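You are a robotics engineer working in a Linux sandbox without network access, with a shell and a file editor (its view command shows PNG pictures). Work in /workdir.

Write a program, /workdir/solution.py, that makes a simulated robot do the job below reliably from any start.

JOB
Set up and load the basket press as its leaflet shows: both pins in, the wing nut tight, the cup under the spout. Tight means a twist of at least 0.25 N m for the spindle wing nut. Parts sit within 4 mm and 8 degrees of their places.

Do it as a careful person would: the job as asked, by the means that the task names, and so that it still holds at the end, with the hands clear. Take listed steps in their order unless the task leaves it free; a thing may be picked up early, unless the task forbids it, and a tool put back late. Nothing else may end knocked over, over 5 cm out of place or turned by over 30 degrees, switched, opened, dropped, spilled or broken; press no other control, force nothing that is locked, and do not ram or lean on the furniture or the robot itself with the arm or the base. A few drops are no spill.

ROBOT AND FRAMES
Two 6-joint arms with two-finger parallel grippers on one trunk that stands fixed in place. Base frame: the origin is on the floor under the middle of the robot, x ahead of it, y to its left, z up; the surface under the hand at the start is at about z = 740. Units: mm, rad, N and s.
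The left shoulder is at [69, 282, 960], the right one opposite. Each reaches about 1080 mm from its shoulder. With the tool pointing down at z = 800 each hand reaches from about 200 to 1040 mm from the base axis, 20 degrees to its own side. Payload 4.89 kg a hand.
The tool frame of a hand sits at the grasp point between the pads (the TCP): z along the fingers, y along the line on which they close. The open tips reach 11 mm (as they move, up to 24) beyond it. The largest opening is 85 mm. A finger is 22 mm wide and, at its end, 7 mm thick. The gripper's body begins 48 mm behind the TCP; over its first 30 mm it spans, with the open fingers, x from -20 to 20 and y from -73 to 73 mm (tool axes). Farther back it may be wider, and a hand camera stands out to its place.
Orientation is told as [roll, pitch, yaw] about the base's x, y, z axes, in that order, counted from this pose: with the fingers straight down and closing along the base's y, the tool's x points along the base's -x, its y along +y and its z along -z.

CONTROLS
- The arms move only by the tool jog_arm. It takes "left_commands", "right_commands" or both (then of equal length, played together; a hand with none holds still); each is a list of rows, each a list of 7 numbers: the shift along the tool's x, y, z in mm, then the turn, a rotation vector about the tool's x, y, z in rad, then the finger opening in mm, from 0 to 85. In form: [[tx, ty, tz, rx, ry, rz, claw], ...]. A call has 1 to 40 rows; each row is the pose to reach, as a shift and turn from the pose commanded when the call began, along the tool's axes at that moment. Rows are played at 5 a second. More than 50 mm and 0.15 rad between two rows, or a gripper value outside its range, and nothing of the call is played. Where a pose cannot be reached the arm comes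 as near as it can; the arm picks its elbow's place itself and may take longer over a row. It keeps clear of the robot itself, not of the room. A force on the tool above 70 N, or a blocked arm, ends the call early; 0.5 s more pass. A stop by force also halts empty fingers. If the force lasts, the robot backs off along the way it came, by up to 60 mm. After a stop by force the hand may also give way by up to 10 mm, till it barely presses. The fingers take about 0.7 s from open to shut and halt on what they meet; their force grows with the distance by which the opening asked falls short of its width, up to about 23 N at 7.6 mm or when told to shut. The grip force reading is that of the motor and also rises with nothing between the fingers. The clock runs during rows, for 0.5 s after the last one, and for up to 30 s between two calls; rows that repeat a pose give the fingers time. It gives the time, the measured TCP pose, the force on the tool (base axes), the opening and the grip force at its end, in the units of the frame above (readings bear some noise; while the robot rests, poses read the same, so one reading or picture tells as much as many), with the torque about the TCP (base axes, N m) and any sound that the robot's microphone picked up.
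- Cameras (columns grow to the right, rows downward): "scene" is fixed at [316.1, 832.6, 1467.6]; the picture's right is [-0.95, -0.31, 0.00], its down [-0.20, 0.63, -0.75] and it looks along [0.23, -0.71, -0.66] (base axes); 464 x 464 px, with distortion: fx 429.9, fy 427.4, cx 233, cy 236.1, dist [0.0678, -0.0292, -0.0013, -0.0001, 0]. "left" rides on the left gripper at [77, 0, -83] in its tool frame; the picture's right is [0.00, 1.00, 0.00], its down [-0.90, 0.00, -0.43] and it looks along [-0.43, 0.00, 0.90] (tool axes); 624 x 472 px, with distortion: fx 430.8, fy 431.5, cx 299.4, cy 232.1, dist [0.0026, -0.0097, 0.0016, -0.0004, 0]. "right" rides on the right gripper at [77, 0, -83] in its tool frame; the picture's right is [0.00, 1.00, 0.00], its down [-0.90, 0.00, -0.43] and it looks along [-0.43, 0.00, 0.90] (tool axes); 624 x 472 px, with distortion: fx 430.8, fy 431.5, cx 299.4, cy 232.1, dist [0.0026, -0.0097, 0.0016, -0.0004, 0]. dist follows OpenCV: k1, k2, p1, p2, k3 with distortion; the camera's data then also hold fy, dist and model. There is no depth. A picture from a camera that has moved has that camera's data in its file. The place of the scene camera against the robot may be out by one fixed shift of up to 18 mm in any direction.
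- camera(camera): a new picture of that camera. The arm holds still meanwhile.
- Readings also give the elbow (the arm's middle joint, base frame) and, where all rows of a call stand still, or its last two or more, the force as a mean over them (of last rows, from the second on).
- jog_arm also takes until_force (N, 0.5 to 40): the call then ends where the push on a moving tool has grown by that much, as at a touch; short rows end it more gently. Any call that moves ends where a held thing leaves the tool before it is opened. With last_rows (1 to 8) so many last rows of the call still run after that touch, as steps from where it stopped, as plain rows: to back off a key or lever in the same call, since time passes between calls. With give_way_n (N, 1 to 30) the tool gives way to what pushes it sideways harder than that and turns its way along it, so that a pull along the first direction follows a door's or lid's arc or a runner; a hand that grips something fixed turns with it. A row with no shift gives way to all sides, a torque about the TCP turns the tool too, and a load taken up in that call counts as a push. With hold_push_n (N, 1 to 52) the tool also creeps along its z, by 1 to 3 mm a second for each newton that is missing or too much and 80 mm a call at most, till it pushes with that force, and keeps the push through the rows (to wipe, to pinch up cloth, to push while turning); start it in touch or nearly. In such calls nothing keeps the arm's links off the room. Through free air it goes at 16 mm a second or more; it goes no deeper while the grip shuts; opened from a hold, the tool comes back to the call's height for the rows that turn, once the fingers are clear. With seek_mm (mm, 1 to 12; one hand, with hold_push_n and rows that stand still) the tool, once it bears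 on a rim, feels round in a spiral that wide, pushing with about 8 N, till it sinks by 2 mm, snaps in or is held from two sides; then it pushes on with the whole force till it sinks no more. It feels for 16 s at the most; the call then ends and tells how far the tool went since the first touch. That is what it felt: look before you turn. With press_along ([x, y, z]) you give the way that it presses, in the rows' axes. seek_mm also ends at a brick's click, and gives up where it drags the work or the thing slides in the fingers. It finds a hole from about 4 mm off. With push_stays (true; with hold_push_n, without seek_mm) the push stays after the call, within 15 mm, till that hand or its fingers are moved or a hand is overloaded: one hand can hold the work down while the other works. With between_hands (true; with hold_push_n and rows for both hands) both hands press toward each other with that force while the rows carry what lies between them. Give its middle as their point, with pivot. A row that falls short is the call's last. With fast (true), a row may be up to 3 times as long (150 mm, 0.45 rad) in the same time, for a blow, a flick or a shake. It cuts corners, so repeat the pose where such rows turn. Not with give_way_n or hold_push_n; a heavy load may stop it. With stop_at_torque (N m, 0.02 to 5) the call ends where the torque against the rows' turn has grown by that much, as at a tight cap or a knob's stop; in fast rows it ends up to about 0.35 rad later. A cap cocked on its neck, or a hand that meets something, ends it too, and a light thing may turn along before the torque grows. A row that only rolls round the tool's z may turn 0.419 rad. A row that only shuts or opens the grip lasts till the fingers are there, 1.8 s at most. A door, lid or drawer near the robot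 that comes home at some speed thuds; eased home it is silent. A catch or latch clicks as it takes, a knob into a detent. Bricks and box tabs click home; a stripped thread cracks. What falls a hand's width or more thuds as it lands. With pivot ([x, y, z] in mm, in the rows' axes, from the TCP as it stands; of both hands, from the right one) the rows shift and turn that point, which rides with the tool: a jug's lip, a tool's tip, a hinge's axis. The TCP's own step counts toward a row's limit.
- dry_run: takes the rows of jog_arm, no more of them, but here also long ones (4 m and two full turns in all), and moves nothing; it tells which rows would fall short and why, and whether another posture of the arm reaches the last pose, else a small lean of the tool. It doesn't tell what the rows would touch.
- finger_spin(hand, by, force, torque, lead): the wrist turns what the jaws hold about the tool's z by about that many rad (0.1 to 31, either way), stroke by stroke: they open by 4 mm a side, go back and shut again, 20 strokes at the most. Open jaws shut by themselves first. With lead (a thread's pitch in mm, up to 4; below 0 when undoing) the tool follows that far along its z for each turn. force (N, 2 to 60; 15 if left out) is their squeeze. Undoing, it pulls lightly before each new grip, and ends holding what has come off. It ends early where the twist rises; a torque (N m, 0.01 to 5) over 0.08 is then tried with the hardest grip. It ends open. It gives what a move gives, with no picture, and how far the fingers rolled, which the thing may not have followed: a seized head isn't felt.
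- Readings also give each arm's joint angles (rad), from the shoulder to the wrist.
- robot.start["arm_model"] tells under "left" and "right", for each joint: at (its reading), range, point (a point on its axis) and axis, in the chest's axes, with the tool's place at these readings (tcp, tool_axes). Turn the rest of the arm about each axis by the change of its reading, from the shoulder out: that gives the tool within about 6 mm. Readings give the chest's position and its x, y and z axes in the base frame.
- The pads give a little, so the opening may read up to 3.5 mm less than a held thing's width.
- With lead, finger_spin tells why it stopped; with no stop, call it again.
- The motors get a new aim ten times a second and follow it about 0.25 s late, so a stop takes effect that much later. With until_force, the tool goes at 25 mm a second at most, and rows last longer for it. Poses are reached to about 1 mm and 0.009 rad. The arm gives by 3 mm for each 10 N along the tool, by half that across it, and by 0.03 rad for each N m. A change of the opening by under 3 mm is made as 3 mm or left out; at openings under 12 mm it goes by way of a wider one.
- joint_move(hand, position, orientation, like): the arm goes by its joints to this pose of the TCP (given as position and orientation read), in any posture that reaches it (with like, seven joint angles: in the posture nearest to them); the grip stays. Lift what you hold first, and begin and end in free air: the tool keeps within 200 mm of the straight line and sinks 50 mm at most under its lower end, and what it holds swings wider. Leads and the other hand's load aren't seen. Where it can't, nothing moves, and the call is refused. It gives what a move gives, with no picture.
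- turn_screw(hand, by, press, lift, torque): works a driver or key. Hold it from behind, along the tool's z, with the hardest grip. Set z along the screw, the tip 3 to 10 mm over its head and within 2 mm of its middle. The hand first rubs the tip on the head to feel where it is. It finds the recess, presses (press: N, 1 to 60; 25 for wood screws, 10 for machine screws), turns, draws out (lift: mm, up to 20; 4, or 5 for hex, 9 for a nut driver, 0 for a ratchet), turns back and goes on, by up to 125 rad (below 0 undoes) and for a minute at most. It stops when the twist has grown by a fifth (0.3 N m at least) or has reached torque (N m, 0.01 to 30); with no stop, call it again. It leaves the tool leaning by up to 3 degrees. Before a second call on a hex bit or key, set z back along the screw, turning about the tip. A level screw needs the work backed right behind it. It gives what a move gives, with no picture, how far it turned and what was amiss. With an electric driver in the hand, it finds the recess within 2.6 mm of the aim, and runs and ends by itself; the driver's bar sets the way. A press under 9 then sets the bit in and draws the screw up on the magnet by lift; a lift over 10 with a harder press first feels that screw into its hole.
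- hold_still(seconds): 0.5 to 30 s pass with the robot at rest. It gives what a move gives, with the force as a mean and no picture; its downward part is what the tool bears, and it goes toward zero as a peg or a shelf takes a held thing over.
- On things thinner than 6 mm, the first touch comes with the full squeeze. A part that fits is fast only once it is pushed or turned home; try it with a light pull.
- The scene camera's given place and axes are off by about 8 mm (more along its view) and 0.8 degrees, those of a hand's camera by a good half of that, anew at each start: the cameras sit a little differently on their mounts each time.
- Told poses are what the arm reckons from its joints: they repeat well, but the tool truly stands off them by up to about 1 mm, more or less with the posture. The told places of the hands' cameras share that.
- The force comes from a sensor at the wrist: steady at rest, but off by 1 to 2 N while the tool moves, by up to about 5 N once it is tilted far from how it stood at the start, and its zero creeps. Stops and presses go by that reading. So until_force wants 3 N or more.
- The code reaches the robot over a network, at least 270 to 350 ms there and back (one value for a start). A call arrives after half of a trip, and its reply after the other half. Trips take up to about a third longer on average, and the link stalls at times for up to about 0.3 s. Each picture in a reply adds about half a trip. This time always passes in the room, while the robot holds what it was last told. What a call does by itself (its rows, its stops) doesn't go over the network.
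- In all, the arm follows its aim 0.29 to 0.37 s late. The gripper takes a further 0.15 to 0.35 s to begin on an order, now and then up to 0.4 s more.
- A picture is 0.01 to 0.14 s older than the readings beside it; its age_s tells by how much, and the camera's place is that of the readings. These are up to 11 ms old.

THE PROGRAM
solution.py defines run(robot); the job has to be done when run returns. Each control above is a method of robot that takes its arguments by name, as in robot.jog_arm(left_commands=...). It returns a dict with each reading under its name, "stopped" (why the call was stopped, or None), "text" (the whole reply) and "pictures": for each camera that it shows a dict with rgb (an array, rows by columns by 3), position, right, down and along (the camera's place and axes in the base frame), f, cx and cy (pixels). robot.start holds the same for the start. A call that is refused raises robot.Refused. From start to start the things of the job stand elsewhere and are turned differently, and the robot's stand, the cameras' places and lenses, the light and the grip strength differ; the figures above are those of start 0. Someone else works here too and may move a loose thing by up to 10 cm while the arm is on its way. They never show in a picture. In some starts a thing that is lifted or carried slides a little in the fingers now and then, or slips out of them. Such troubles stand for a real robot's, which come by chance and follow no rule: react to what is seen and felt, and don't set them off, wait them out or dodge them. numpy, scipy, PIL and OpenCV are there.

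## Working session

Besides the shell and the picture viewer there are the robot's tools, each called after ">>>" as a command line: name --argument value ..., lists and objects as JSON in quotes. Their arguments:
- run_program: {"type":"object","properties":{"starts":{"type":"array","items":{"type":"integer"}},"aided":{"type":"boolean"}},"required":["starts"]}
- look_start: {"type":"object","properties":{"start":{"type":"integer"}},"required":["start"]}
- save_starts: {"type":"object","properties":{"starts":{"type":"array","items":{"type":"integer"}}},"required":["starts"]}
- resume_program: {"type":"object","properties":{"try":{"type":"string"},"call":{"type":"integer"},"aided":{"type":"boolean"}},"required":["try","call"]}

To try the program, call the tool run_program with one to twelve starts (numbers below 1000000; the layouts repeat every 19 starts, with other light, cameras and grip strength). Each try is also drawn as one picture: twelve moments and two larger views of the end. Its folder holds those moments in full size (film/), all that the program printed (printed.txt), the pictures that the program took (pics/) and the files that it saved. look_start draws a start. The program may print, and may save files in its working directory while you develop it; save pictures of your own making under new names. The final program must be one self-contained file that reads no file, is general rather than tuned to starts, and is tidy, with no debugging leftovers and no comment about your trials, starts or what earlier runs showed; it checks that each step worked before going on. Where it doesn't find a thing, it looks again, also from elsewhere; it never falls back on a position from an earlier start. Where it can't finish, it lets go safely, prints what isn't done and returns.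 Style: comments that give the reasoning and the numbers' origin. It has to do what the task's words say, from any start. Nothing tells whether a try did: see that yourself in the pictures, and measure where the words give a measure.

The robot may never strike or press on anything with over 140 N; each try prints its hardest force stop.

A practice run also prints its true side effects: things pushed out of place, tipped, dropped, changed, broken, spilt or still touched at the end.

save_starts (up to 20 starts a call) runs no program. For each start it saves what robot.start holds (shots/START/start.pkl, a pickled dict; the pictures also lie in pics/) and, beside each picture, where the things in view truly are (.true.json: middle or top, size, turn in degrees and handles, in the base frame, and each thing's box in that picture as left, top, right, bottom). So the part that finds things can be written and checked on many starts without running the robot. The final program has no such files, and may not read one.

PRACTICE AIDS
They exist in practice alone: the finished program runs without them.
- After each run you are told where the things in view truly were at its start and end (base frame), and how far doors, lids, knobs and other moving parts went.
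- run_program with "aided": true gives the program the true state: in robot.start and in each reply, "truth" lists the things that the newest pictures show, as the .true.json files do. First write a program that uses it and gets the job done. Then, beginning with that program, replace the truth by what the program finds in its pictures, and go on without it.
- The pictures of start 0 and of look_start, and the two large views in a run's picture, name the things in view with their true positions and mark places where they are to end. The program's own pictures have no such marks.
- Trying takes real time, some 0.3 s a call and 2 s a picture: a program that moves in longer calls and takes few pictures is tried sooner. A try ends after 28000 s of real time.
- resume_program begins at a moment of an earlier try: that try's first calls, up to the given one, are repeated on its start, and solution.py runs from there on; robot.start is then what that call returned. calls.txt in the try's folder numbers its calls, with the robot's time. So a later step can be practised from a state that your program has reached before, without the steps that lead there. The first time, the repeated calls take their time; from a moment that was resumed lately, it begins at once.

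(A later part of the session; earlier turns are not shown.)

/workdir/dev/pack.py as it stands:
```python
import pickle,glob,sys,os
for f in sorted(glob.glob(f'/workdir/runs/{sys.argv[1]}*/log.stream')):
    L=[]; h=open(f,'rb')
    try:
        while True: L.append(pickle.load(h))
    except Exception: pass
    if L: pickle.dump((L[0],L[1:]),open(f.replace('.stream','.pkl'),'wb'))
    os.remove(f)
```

>>> run_program --starts '[111,112,113,114,115,116,117,118,119,120,121,122]' --aided true

```text
start 111: the program ran to its end; ended at 957 s after 381 calls; force stops 0; side effects: none; picture: runs/035_start111/film.png
truly, at the start (base frame, mm): black-hooped basket half middle [754.0, 337.0, 776.0], turned -91.0 degrees; silver-hooped basket half middle [612.0, 234.0, 776.0], turned 58.0 degrees; basket pin middle [545.0, -119.0, 747.0], turned 24.0 degrees; mash bag middle [415.0, 150.0, 766.0], turned 23.0 degrees; half-moon board middle [426.0, -41.0, 747.0], turned 91.0 degrees; press block middle [735.0, -101.0, 753.0], turned 20.0 degrees; basket pin middle [476.0, -153.0, 747.0], turned -57.0 degrees; mash bag middle [523.0, 411.0, 766.0], turned 103.0 degrees; half-moon board middle [459.0, -249.0, 747.0], turned -112.0 degrees; press block middle [619.0, -152.0, 753.0], turned -87.0 degrees; thrust plate middle [573.0, -246.0, 751.0], turned -73.0 degrees; must cup middle [666.0, 438.0, 761.0], turned 82.0 degrees; spindle wing nut middle [875.0, -273.0, 752.0], turned 94.0 degrees; pin block middle [765.0, -255.0, 751.0], turned -90.0 degrees
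truly, at the end (base frame, mm): black-hooped basket half middle [712.0, 60.0, 842.0], turned -90.0 degrees; silver-hooped basket half middle [659.0, 60.0, 842.0], turned 90.0 degrees; basket pin middle [685.0, 137.0, 860.0], turned -50.0 degrees; mash bag middle [661.0, 61.0, 832.0], turned 90.0 degrees; half-moon board middle [659.0, 60.0, 865.0], turned 88.0 degrees; press block middle [684.0, 40.0, 885.0], turned 90.0 degrees; basket pin middle [685.0, -18.0, 860.0], turned -134.0 degrees; half-moon board middle [711.0, 61.0, 865.0], turned -92.0 degrees; press block middle [684.0, 79.0, 885.0], turned -90.0 degrees; thrust plate middle [685.0, 59.0, 909.0], turned -68.0 degrees; must cup middle [569.0, 61.0, 769.0], turned 82.0 degrees; spindle wing nut middle [685.0, 60.0, 932.0], turned -34.0 degrees; siphon leaflet middle [621.0, -560.0, 873.0], turned 90.0 degrees; filter plate middle [525.0, 650.0, 746.0], turned -90.0 degrees
The press is set up and loaded.

start 112: the program ran to its end; ended at 1181 s after 477 calls; force stops 0; side effects: none; picture: runs/035_start112/film.png
truly, at the start (base frame, mm): black-hooped basket half middle [609.0, 220.0, 776.0], turned -169.0 degrees; silver-hooped basket half middle [380.0, 24.0, 776.0], turned 170.0 degrees; basket pin middle [634.0, -227.0, 747.0], turned 19.0 degrees; mash bag middle [416.0, 160.0, 766.0], turned -141.0 degrees; half-moon board middle [462.0, -122.0, 747.0], turned -119.0 degrees; press block middle [627.0, -130.0, 753.0], turned -157.0 degrees; basket pin middle [741.0, -26.0, 747.0], turned 168.0 degrees; mash bag middle [358.0, 283.0, 766.0], turned -64.0 degrees; half-moon board middle [441.0, -279.0, 747.0], turned 41.0 degrees; press block middle [813.0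, -251.0, 753.0], turned -34.0 degrees; thrust plate middle [725.0, -358.0, 751.0], turned 76.0 degrees; must cup middle [557.0, 363.0, 761.0], turned -140.0 degrees; spindle wing nut middle [732.0, -85.0, 752.0], turned 59.0 degrees; pin block middle [715.0, -255.0, 751.0], turned -90.0 degrees; thrust collar middle [577.0, 525.0, 744.0], turned -90.0 degrees; thrust collar middle [495.0, 525.0, 744.0], turned -90.0 degrees
truly, at the end (base frame, mm): black-hooped basket half middle [661.0, 60.0, 842.0], turned -90.0 degrees; silver-hooped basket half middle [609.0, 59.0, 842.0], turned 90.0 degrees; basket pin middle [635.0, -18.0, 860.0], turned -162.0 degrees; half-moon board middle [662.0, 61.0, 865.0], turned -89.0 degrees; press block middle [635.0, 79.0, 885.0], turned 90.0 degrees; basket pin middle [635.0, 137.0, 860.0], turned -74.0 degrees; mash bag middle [609.0, 59.0, 832.0], turned 88.0 degrees; half-moon board middle [610.0, 60.0, 865.0], turned 91.0 degrees; press block middle [636.0, 40.0, 885.0], turned 90.0 degrees; thrust plate middle [636.0, 60.0, 909.0], turned 76.0 degrees; must cup middle [520.0, 61.0, 769.0], turned 115.0 degrees; spindle wing nut middle [635.0, 60.0, 932.0], turned -34.0 degrees; siphon leaflet middle [571.0, -560.0, 873.0], turned 90.0 degrees; filter plate middle [475.0, 650.0, 746.0], turned -90.0 degrees; thrust collar middle [495.0, 525.0, 744.0], turned -90.0 degrees
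silver-hooped half: the silver-hooped half does not go into its place
first pin: the pin has swung in the fingers
The press is set up and loaded.

start 113: the program ran to its end; ended at 1358 s after 375 calls; force stops 1, the hardest at 87 N; side effects: none; picture: runs/035_start113/film.png
truly, at the start (base frame, mm): black-hooped basket half middle [710.0, 190.0, 776.0], turned 90.0 degrees; silver-hooped basket half middle [589.0, 135.0, 776.0], turned -67.0 degrees; basket pin middle [685.0, -320.0, 747.0], turned -168.0 degrees; mash bag middle [413.0, 46.0, 766.0], turned 85.0 degrees; half-moon board middle [518.0, -223.0, 747.0], turned -80.0 degrees; press block middle [600.0, -234.0, 753.0], turned -23.0 degrees; basket pin middle [736.0, -82.0, 750.0], turned 131.0 degrees; mash bag middle [445.0, 201.0, 766.0], turned -37.0 degrees; half-moon board middle [486.0, -348.0, 747.0], turned -152.0 degrees; press block middle [409.0, -130.0, 753.0], turned -163.0 degrees; thrust plate middle [612.0, -386.0, 751.0], turned 77.0 degrees; must cup middle [528.0, 374.0, 761.0], turned 177.0 degrees; spindle wing nut middle [706.0, -231.0, 752.0], turned -51.0 degrees
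truly, at the end (base frame, mm): black-hooped basket half middle [662.0, -40.0, 842.0], turned -90.0 degrees; silver-hooped basket half middle [610.0, -41.0, 842.0], turned 90.0 degrees; basket pin middle [636.0, -117.0, 860.0], turned -105.0 degrees; mash bag middle [413.0, 46.0, 766.0], turned 85.0 degrees; half-moon board middle [518.0, -223.0, 747.0], turned -80.0 degrees; press block middle [600.0, -234.0, 753.0], turned -23.0 degrees; basket pin middle [736.0, -82.0, 750.0], turned 131.0 degrees; mash bag middle [445.0, 201.0, 766.0], turned -37.0 degrees; half-moon board middle [486.0, -348.0, 747.0], turned -152.0 degrees; press block middle [409.0, -130.0, 753.0], turned -163.0 degrees; thrust plate middle [612.0, -386.0, 751.0], turned 77.0 degrees; must cup middle [528.0, 374.0, 761.0], turned 177.0 degrees; spindle wing nut middle [706.0, -231.0, 752.0], turned -51.0 degrees; siphon leaflet middle [571.0, -660.0, 873.0], turned 90.0 degrees; filter plate middle [475.0, 550.0, 746.0], turned -90.0 degrees
second pin: no grasp was found for the pin
second pin: no grasp was found for the pin
second pin: no grasp was found for the pin
second pin: no grasp was found for the pin
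second pin: no grasp was found for the pin
second pin: no grasp was found for the pin
second pin: no grasp was found for the pin
second pin: no grasp was found for the pin
second pin: no grasp was found for the pin
second pin: no grasp was found for the pin
second pin: no grasp was found for the pin
second pin: no grasp was found for the pin
second pin: no grasp was found for the pin
second pin: no grasp was found for the pin
Stopped: the second pin did not get into its place
Not done: second pin, back mash bag, front mash bag, back board, front board, first block, second block, thrust plate, wing nut, cup

start 114: the program ran to its end; ended at 2896 s after 915 calls; force stops 0; side effects: none; picture: runs/035_start114/film.png
truly, at the start (base frame, mm): black-hooped basket half middle [758.0, 398.0, 776.0], turned -54.0 degrees; silver-hooped basket half middle [613.0, 275.0, 776.0], turned 85.0 degrees; basket pin middle [798.0, -199.0, 747.0], turned -80.0 degrees; mash bag middle [494.0, 273.0, 766.0], turned -139.0 degrees; half-moon board middle [517.0, -110.0, 747.0], turned -90.0 degrees; press block middle [364.0, 52.0, 753.0], turned 55.0 degrees; basket pin middle [496.0, -271.0, 747.0], turned 52.0 degrees; mash bag middle [405.0, 446.0, 766.0], turned 180.0 degrees; half-moon board middle [409.0, -186.0, 747.0], turned -22.0 degrees; press block middle [436.0, -92.0, 753.0], turned 141.0 degrees; thrust plate middle [603.0, -199.0, 751.0], turned -15.0 degrees; must cup middle [576.0, 452.0, 761.0], turned 137.0 degrees; spindle wing nut middle [638.0, -101.0, 752.0], turned -62.0 degrees; pin block middle [715.0, -255.0, 751.0], turned -90.0 degrees; thrust collar middle [577.0, 525.0, 744.0], turned -90.0 degrees; star nut middle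 [639.0, 525.0, 750.0], turned -90.0 degrees
truly, at the end (base frame, mm): black-hooped basket half middle [662.0, 60.0, 842.0], turned -90.0 degrees; silver-hooped basket half middle [609.0, 59.0, 842.0], turned 90.0 degrees; basket pin middle [635.0, 137.0, 860.0], turned -16.0 degrees; mash bag middle [662.0, 62.0, 832.0], turned -91.0 degrees; half-moon board middle [486.0, -93.0, 764.0], turned -69.0 degrees; press block middle [364.0, 52.0, 753.0], turned 55.0 degrees; basket pin middle [635.0, -17.0, 860.0], turned 160.0 degrees; mash bag middle [609.0, 60.0, 832.0], turned 86.0 degrees; half-moon board middle [661.0, 58.0, 865.0], turned -99.0 degrees; press block middle [434.0, -93.0, 753.0], turned 142.0 degrees; thrust plate middle [603.0, -199.0, 751.0], turned -15.0 degrees; must cup middle [576.0, 452.0, 761.0], turned 137.0 degrees; spindle wing nut middle [638.0, -101.0, 752.0], turned -62.0 degrees; siphon leaflet middle [571.0, -560.0, 873.0], turned 90.0 degrees; filter plate middle [475.0, 650.0, 746.0], turned -90.0 degrees; thrust collar middle [495.0, 525.0, 744.0], turned -90.0 degrees
back mash bag: the mash bag is not between the pads
back board: the half-moon board slipped out of the fingers
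front board: the half-moon board slipped out of the fingers
front board: no grasp was found for the half-moon board
front board: no grasp was found for the half-moon board
front board: no grasp was found for the half-moon board
front board: no grasp was found for the half-moon board
front board: no grasp was found for the half-moon board
front board: no grasp was found for the half-moon board
front board: no grasp was found for the half-moon board
front board: no grasp was found for the half-moon board
front board: no grasp was found for the half-moon board
front board: no grasp was found for the half-moon board
front board: no grasp was found for the half-moon board
front board: no grasp was found for the half-moon board
front board: no grasp was found for the half-moon board
Stopped: the front board did not get into its place
Not done: back board, front board, first block, second block, thrust plate, wing nut, cup

start 115: the program ran to its end; ended at 390 s after 117 calls; force stops 0; side effects: bp front is still touched; picture: runs/035_start115/film.png
truly, at the start (base frame, mm): black-hooped basket half middle [704.0, 279.0, 776.0], turned 89.0 degrees; silver-hooped basket half middle [556.0, 144.0, 776.0], turned 165.0 degrees; basket pin middle [751.0, -79.0, 747.0], turned -137.0 degrees; mash bag middle [396.0, 89.0, 766.0], turned -62.0 degrees; half-moon board middle [418.0, -214.0, 747.0], turned 25.0 degrees; press block middle [477.0, -407.0, 753.0], turned -108.0 degrees; basket pin middle [658.0, -322.0, 747.0], turned 145.0 degrees; mash bag middle [530.0, 275.0, 766.0], turned -73.0 degrees; half-moon board middle [407.0, -66.0, 747.0], turned 39.0 degrees; press block middle [404.0, -294.0, 753.0], turned -82.0 degrees;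 thrust plate middle [588.0, -310.0, 751.0], turned -2.0 degrees; must cup middle [385.0, 268.0, 761.0], turned -30.0 degrees; spindle wing nut middle [803.0, -351.0, 752.0], turned 42.0 degrees; pin block middle [715.0, -355.0, 751.0], turned -90.0 degrees; siphon leaflet middle [571.0, -660.0, 873.0], turned 90.0 degrees
truly, at the end (base frame, mm): black-hooped basket half middle [660.0, -40.0, 842.0], turned -90.0 degrees; silver-hooped basket half middle [561.0, -181.0, 1111.0], turned -114.0 degrees; basket pin middle [751.0, -79.0, 747.0], turned -137.0 degrees; mash bag middle [396.0, 89.0, 766.0], turned -62.0 degrees; half-moon board middle [418.0, -214.0, 747.0], turned 25.0 degrees; press block middle [477.0, -407.0, 753.0], turned -108.0 degrees; basket pin middle [658.0, -322.0, 747.0], turned 145.0 degrees; mash bag middle [530.0, 275.0, 766.0], turned -73.0 degrees; half-moon board middle [407.0, -66.0, 747.0], turned 39.0 degrees; press block middle [404.0, -294.0, 753.0], turned -82.0 degrees; thrust plate middle [588.0, -310.0, 751.0], turned -2.0 degrees; must cup middle [385.0, 268.0, 761.0], turned -30.0 degrees; spindle wing nut middle [803.0, -351.0, 752.0], turned 42.0 degrees; filter plate middle [475.0, 550.0, 746.0], turned -90.0 degrees
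silver-hooped half: the silver-hooped half slipped out of the fingers
silver-hooped half: a pose is not clear
silver-hooped half: a pose is not clear
silver-hooped half: a pose is not clear
silver-hooped half: a pose is not clear
silver-hooped half: a pose is not clear
silver-hooped half: a pose is not clear
silver-hooped half: a pose is not clear
silver-hooped half: a pose is not clear
silver-hooped half: a pose is not clear
silver-hooped half: a pose is not clear
silver-hooped half: a pose is not clear
silver-hooped half: a pose is not clear
silver-hooped half: a pose is not clear
Stopped: the silver-hooped half did not get into its place
Not done: silver-hooped half, first pin, second pin, back mash bag, front mash bag, back board, front board, first block, second block, thrust plate, wing nut, cup

start 116: the program ran to its end; ended at 2169 s after 730 calls; force stops 0; side effects: none; picture: runs/035_start116/film.png
truly, at the start (base frame, mm): black-hooped basket half middle [709.0, -287.0, 776.0], turned 91.0 degrees; silver-hooped basket half middle [808.0, -275.0, 776.0], turned -89.0 degrees; basket pin middle [908.0, 146.0, 747.0], turned -115.0 degrees; mash bag middle [886.0, -267.0, 766.0], turned 89.0 degrees; half-moon board middle [979.0, -188.0, 747.0], turned 117.0 degrees; press block middle [730.0, 85.0, 753.0], turned -137.0 degrees; basket pin middle [798.0, 295.0, 747.0], turned 30.0 degrees; mash bag middle [965.0, -405.0, 766.0], turned 29.0 degrees; half-moon board middle [1047.0, 39.0, 747.0], turned -94.0 degrees; press block middle [780.0, 185.0, 753.0], turned -28.0 degrees; thrust plate middle [1030.0, 178.0, 751.0], turned 34.0 degrees; must cup middle [755.0, -425.0, 761.0], turned 136.0 degrees; spindle wing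 nut middle [597.0, 312.0, 752.0], turned 34.0 degrees; press leaflet middle [539.0, -58.0, 873.0], turned 88.0 degrees; pin block middle [685.0, 255.0, 751.0], turned 90.0 degrees; cork ring middle [530.0, 435.0, 749.0], turned 90.0 degrees
truly, at the end (base frame, mm): black-hooped basket half middle [739.0, -59.0, 842.0], turned 90.0 degrees; silver-hooped basket half middle [791.0, -59.0, 842.0], turned -90.0 degrees; basket pin middle [765.0, 17.0, 860.0], turned 26.0 degrees; mash bag middle [740.0, -60.0, 832.0], turned 88.0 degrees; half-moon board middle [740.0, -59.0, 865.0], turned 89.0 degrees; press block middle [765.0, -40.0, 885.0], turned -90.0 degrees; basket pin middle [765.0, -137.0, 860.0], turned 159.0 degrees; mash bag middle [791.0, -59.0, 832.0], turned -92.0 degrees; half-moon board middle [791.0, -60.0, 865.0], turned -91.0 degrees; press block middle [765.0, -80.0, 885.0], turned 90.0 degrees; thrust plate middle [765.0, -61.0, 909.0], turned -54.0 degrees; must cup middle [882.0, -61.0, 769.0], turned 16.0 degrees; spindle wing nut middle [765.0, -60.0, 932.0], turned 167.0 degrees
second pin: the pin needs another grasp
front board: the fingers met something on the way to the half-moon board
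The press is set up and loaded.

start 117: the program ran to its end; ended at 949 s after 380 calls; force stops 0; side effects: none; picture: runs/035_start117/film.png
truly, at the start (base frame, mm): black-hooped basket half middle [710.0, 289.0, 776.0], turned -89.0 degrees; silver-hooped basket half middle [533.0, 288.0, 776.0], turned 116.0 degrees; basket pin middle [835.0, -265.0, 747.0], turned -126.0 degrees; mash bag middle [409.0, 196.0, 766.0], turned 99.0 degrees; half-moon board middle [658.0, -96.0, 747.0], turned -35.0 degrees; press block middle [450.0, 78.0, 753.0], turned 0.0 degrees; basket pin middle [535.0, -111.0, 747.0], turned -167.0 degrees; mash bag middle [336.0, 462.0, 766.0], turned -68.0 degrees; half-moon board middle [414.0, -173.0, 747.0], turned 24.0 degrees; press block middle [419.0, -29.0, 753.0], turned -20.0 degrees; thrust plate middle [543.0, -199.0, 751.0], turned -107.0 degrees; must cup middle [561.0, 500.0, 761.0], turned 62.0 degrees; spindle wing nut middle [895.0, -112.0, 752.0], turned 87.0 degrees; pin block middle [715.0, -205.0, 751.0], turned -90.0 degrees; siphon leaflet middle [571.0, -510.0, 873.0], turned 90.0 degrees
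truly, at the end (base frame, mm): black-hooped basket half middle [661.0, 110.0, 842.0], turned -90.0 degrees; silver-hooped basket half middle [608.0, 110.0, 842.0], turned 90.0 degrees; basket pin middle [635.0, 187.0, 860.0], turned -56.0 degrees; half-moon board middle [608.0, 111.0, 865.0], turned 92.0 degrees; press block middle [635.0, 90.0, 885.0], turned 90.0 degrees; basket pin middle [635.0, 32.0, 860.0], turned -136.0 degrees; mash bag middle [610.0, 111.0, 832.0], turned 90.0 degrees; half-moon board middle [661.0, 112.0, 865.0], turned -90.0 degrees; press block middle [635.0, 130.0, 885.0], turned -90.0 degrees; thrust plate middle [635.0, 109.0, 909.0], turned -113.0 degrees; must cup middle [519.0, 110.0, 769.0], turned 62.0 degrees; spindle wing nut middle [635.0, 110.0, 932.0], turned -30.0 degrees; siphon leaflet middle [571.0, -510.0, 873.0], turned 90.0 degrees; thrust collar middle [495.0, 575.0, 744.0], turned -90.0 degrees; filter plate middle [475.0, 700.0, 746.0], turned -90.0 degrees
The press is set up and loaded.

start 118: the program ran to its end; ended at 1354 s after 504 calls; force stops 0; side effects: none; picture: runs/035_start118/film.png
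truly, at the start (base frame, mm): black-hooped basket half middle [738.0, 351.0, 776.0], turned 48.0 degrees; silver-hooped basket half middle [591.0, 252.0, 776.0], turned 99.0 degrees; basket pin middle [500.0, -277.0, 747.0], turned -87.0 degrees; mash bag middle [461.0, 135.0, 766.0], turned -156.0 degrees; half-moon board middle [423.0, -69.0, 747.0], turned 12.0 degrees; press block middle [610.0, -208.0, 753.0], turned 152.0 degrees; basket pin middle [672.0, -194.0, 747.0], turned 16.0 degrees; mash bag middle [444.0, 391.0, 766.0], turned -133.0 degrees; half-moon board middle [456.0, -179.0, 747.0], turned 9.0 degrees; press block middle [399.0, 32.0, 753.0], turned -59.0 degrees; thrust plate middle [377.0, -310.0, 751.0], turned -170.0 degrees; must cup middle [554.0, 420.0, 761.0], turned 85.0 degrees; spindle wing nut middle [784.0, -416.0, 752.0], turned -174.0 degrees; pin block middle [715.0, -305.0, 751.0], turned -90.0 degrees
truly, at the end (base frame, mm): black-hooped basket half middle [661.0, 10.0, 842.0], turned -90.0 degrees; silver-hooped basket half middle [609.0, 10.0, 842.0], turned 90.0 degrees; basket pin middle [635.0, 87.0, 860.0], turned 177.0 degrees; mash bag middle [661.0, 11.0, 832.0], turned -91.0 degrees; half-moon board middle [609.0, 9.0, 865.0], turned 90.0 degrees; press block middle [636.0, -10.0, 885.0], turned 90.0 degrees; basket pin middle [635.0, -67.0, 860.0], turned -140.0 degrees; mash bag middle [612.0, 11.0, 832.0], turned 89.0 degrees; half-moon board middle [661.0, 9.0, 865.0], turned -90.0 degrees; press block middle [635.0, 29.0, 885.0], turned -90.0 degrees; thrust plate middle [635.0, 10.0, 909.0], turned -169.0 degrees; must cup middle [554.0, 420.0, 761.0], turned 85.0 degrees; spindle wing nut middle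 [636.0, 10.0, 932.0], turned -56.0 degrees; siphon leaflet middle [571.0, -610.0, 873.0], turned 90.0 degrees; filter plate middle [475.0, 600.0, 746.0], turned -90.0 degrees; thrust collar middle [495.0, 475.0, 744.0], turned -90.0 degrees
first pin: the pin slipped out of the fingers
front board: the half-moon board slipped out of the fingers
wing nut: the wing nut slipped out of the fingers
Stopped: the wing nut does not come tight
Not done: wing nut, cup

start 119: the program ran to its end; ended at 1195 s after 475 calls; force stops 0; side effects: none; picture: runs/035_start119/film.png
truly, at the start (base frame, mm): black-hooped basket half middle [902.0, 182.0, 776.0], turned -91.0 degrees; silver-hooped basket half middle [804.0, 161.0, 776.0], turned 89.0 degrees; basket pin middle [925.0, -478.0, 747.0], turned -149.0 degrees; mash bag middle [662.0, 130.0, 766.0], turned -62.0 degrees; half-moon board middle [638.0, -33.0, 747.0], turned -17.0 degrees; press block middle [753.0, -264.0, 753.0], turned 173.0 degrees; basket pin middle [851.0, -191.0, 747.0], turned -82.0 degrees; mash bag middle [719.0, 272.0, 766.0], turned -99.0 degrees; half-moon board middle [625.0, -339.0, 747.0], turned -10.0 degrees; press block middle [641.0, -194.0, 753.0], turned 144.0 degrees; thrust plate middle [826.0, -375.0, 751.0], turned -63.0 degrees; must cup middle [642.0, 270.0, 761.0], turned 78.0 degrees; spindle wing nut middle [814.0, -258.0, 752.0], turned -132.0 degrees; thrust collar middle [695.0, 425.0, 744.0], turned -90.0 degrees; thrust collar middle [777.0, 425.0, 744.0], turned -90.0 degrees; star nut middle [839.0, 425.0, 750.0], turned -90.0 degrees
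truly, at the end (base frame, mm): black-hooped basket half middle [861.0, -41.0, 842.0], turned -91.0 degrees; silver-hooped basket half middle [809.0, -41.0, 842.0], turned 90.0 degrees; basket pin middle [835.0, 36.0, 860.0], turned 4.0 degrees; mash bag middle [810.0, -40.0, 832.0], turned 88.0 degrees; half-moon board middle [860.0, -42.0, 865.0], turned -91.0 degrees; press block middle [837.0, -61.0, 885.0], turned 89.0 degrees; basket pin middle [835.0, -118.0, 860.0], turned -169.0 degrees; half-moon board middle [810.0, -41.0, 865.0], turned 89.0 degrees; press block middle [835.0, -21.0, 885.0], turned 90.0 degrees; thrust plate middle [835.0, -40.0, 909.0], turned -141.0 degrees; must cup middle [719.0, -40.0, 769.0], turned 77.0 degrees; spindle wing nut middle [835.0, -40.0, 932.0], turned 38.0 degrees
An easel keeps the arms from the pin; it is slid aside till the job is over.
thrust plate: the thrust plate slipped out of the fingers
The press is set up and loaded.

start 120: the program ran to its end; ended at 1068 s after 419 calls; force stops 0; side effects: none; picture: runs/035_start120/film.png
truly, at the start (base frame, mm): black-hooped basket half middle [715.0, 215.0, 776.0], turned -88.0 degrees; silver-hooped basket half middle [592.0, 245.0, 776.0], turned 116.0 degrees; basket pin middle [650.0, -207.0, 747.0], turned -31.0 degrees; mash bag middle [411.0, 145.0, 766.0], turned 15.0 degrees; half-moon board middle [374.0, -189.0, 747.0], turned 11.0 degrees; press block middle [663.0, -139.0, 753.0], turned 90.0 degrees; basket pin middle [680.0, -109.0, 747.0], turned -103.0 degrees; mash bag middle [465.0, 257.0, 766.0], turned 116.0 degrees; half-moon board middle [475.0, -310.0, 747.0], turned 101.0 degrees; press block middle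 [352.0, 54.0, 753.0], turned -55.0 degrees; thrust plate middle [853.0, -321.0, 751.0], turned 152.0 degrees; must cup middle [780.0, 405.0, 761.0], turned -171.0 degrees; spindle wing nut middle [553.0, -188.0, 752.0], turned -64.0 degrees
truly, at the end (base frame, mm): black-hooped basket half middle [661.0, 10.0, 842.0], turned -90.0 degrees; silver-hooped basket half middle [609.0, 10.0, 842.0], turned 90.0 degrees; mash bag middle [611.0, 11.0, 832.0], turned 90.0 degrees; press block middle [636.0, -11.0, 885.0], turned -90.0 degrees; half-moon board middle [610.0, 9.0, 865.0], turned 92.0 degrees; press block middle [635.0, 30.0, 885.0], turned -90.0 degrees; must cup middle [518.0, 10.0, 769.0], turned -96.0 degrees; spindle wing nut middle [635.0, 10.0, 932.0], turned -166.0 degrees; siphon leaflet middle [571.0, -610.0, 873.0], turned 90.0 degrees; filter plate middle [475.0, 600.0, 746.0], turned -90.0 degrees; thrust collar middle [495.0, 475.0, 744.0], turned -90.0 degrees; filter plate middle [557.0, 600.0, 746.0], turned -90.0 degrees
The press is set up and loaded.

start 121: the program ran to its end; ended at 1122 s after 421 calls; force stops 0; side effects: none; picture: runs/035_start121/film.png
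truly, at the start (base frame, mm): black-hooped basket half middle [663.0, 368.0, 776.0], turned -15.0 degrees; silver-hooped basket half middle [592.0, 210.0, 776.0], turned 138.0 degrees; basket pin middle [704.0, -344.0, 747.0], turned 171.0 degrees; mash bag middle [417.0, 171.0, 766.0], turned -60.0 degrees; half-moon board middle [412.0, -15.0, 747.0], turned 74.0 degrees; press block middle [806.0, -353.0, 753.0], turned -108.0 degrees; basket pin middle [559.0, -142.0, 747.0], turned -86.0 degrees; mash bag middle [410.0, 327.0, 766.0], turned -85.0 degrees; half-moon board middle [368.0, -205.0, 747.0], turned 146.0 degrees; press block middle [571.0, -287.0, 753.0], turned -55.0 degrees; thrust plate middle [687.0, -82.0, 751.0], turned -134.0 degrees; must cup middle [521.0, 357.0, 761.0], turned 38.0 degrees; spindle wing nut middle [822.0, -233.0, 752.0], turned -143.0 degrees; press leaflet middle [867.0, 60.0, 873.0], turned -91.0 degrees
truly, at the end (base frame, mm): black-hooped basket half middle [661.0, 61.0, 842.0], turned -90.0 degrees; silver-hooped basket half middle [609.0, 61.0, 842.0], turned 90.0 degrees; basket pin middle [635.0, 137.0, 860.0], turned -24.0 degrees; mash bag middle [608.0, 60.0, 832.0], turned 89.0 degrees; half-moon board middle [661.0, 61.0, 865.0], turned -90.0 degrees; press block middle [635.0, 80.0, 885.0], turned 90.0 degrees; basket pin middle [635.0, -16.0, 860.0], turned -137.0 degrees; half-moon board middle [609.0, 61.0, 865.0], turned 89.0 degrees; press block middle [636.0, 40.0, 885.0], turned -90.0 degrees; thrust plate middle [635.0, 61.0, 909.0], turned -143.0 degrees; must cup middle [519.0, 60.0, 769.0], turned -66.0 degrees; spindle wing nut middle [635.0, 60.0, 932.0], turned 151.0 degrees; siphon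 leaflet middle [571.0, -560.0, 873.0], turned 90.0 degrees; filter plate middle [475.0, 650.0, 746.0], turned -90.0 degrees; thrust collar middle [495.0, 525.0, 744.0], turned -90.0 degrees
silver-hooped half: the silver-hooped half is not between the pads
The press is set up and loaded.

start 122: the program ran to its end; ended at 1129 s after 436 calls; force stops 0; side effects: none; picture: runs/035_start122/film.png
truly, at the start (base frame, mm): black-hooped basket half middle [718.0, 295.0, 776.0], turned -92.0 degrees; silver-hooped basket half middle [567.0, 341.0, 776.0], turned -95.0 degrees; basket pin middle [712.0, -60.0, 747.0], turned 119.0 degrees; mash bag middle [430.0, 347.0, 766.0], turned -137.0 degrees; half-moon board middle [431.0, 238.0, 747.0], turned -9.0 degrees; press block middle [454.0, 41.0, 753.0], turned -10.0 degrees; basket pin middle [758.0, -293.0, 747.0], turned 91.0 degrees; mash bag middle [392.0, 509.0, 766.0], turned -4.0 degrees; half-moon board middle [322.0, -73.0, 747.0], turned 86.0 degrees; press block middle [824.0, -301.0, 753.0], turned 169.0 degrees; thrust plate middle [380.0, 65.0, 751.0], turned -89.0 degrees; must cup middle [643.0, 480.0, 761.0], turned -109.0 degrees; spindle wing nut middle [597.0, -148.0, 752.0], turned 109.0 degrees; siphon leaflet middle [571.0, -510.0, 873.0], turned 90.0 degrees; pin block middle [715.0, -205.0, 751.0], turned -90.0 degrees
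truly, at the end (base frame, mm): black-hooped basket half middle [661.0, 110.0, 842.0], turned -90.0 degrees; silver-hooped basket half middle [609.0, 110.0, 842.0], turned 90.0 degrees; basket pin middle [635.0, 33.0, 860.0], turned -109.0 degrees; mash bag middle [609.0, 112.0, 832.0], turned 90.0 degrees; half-moon board middle [609.0, 110.0, 865.0], turned 91.0 degrees; press block middle [635.0, 90.0, 885.0], turned 90.0 degrees; basket pin middle [635.0, 186.0, 860.0], turned 55.0 degrees; half-moon board middle [661.0, 111.0, 865.0], turned -88.0 degrees; press block middle [634.0, 128.0, 885.0], turned 90.0 degrees; thrust plate middle [635.0, 109.0, 909.0], turned -90.0 degrees; must cup middle [519.0, 111.0, 769.0], turned -34.0 degrees; spindle wing nut middle [635.0, 110.0, 932.0], turned 3.0 degrees; siphon leaflet middle [571.0, -510.0, 873.0], turned 90.0 degrees; thrust collar middle [495.0, 575.0, 744.0], turned -90.0 degrees; filter plate middle [475.0, 700.0, 746.0], turned -90.0 degrees
back mash bag: the fingers met something on the way to the mash bag
The press is set up and loaded.
```

```bash
cd /workdir && wc -l src/*.py && python dev/pack.py 035 2>&1 | tail -3; free -m
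```

```text
   103 src/a_geom.py
   150 src/b_shape.py
    68 src/c_kit.py
   260 src/d_vision.py
   261 src/e_find.py
   173 src/f_hunt.py
   128 src/g_body.py
   300 src/h_arm.py
   399 src/i_plan.py
   219 src/j_bench.py
   529 src/k_job.py
  2590 total
               total        used        free      shared  buff/cache   available
Mem:            3984         550        1407          13        2294        3434
Swap:              0           0           0
```

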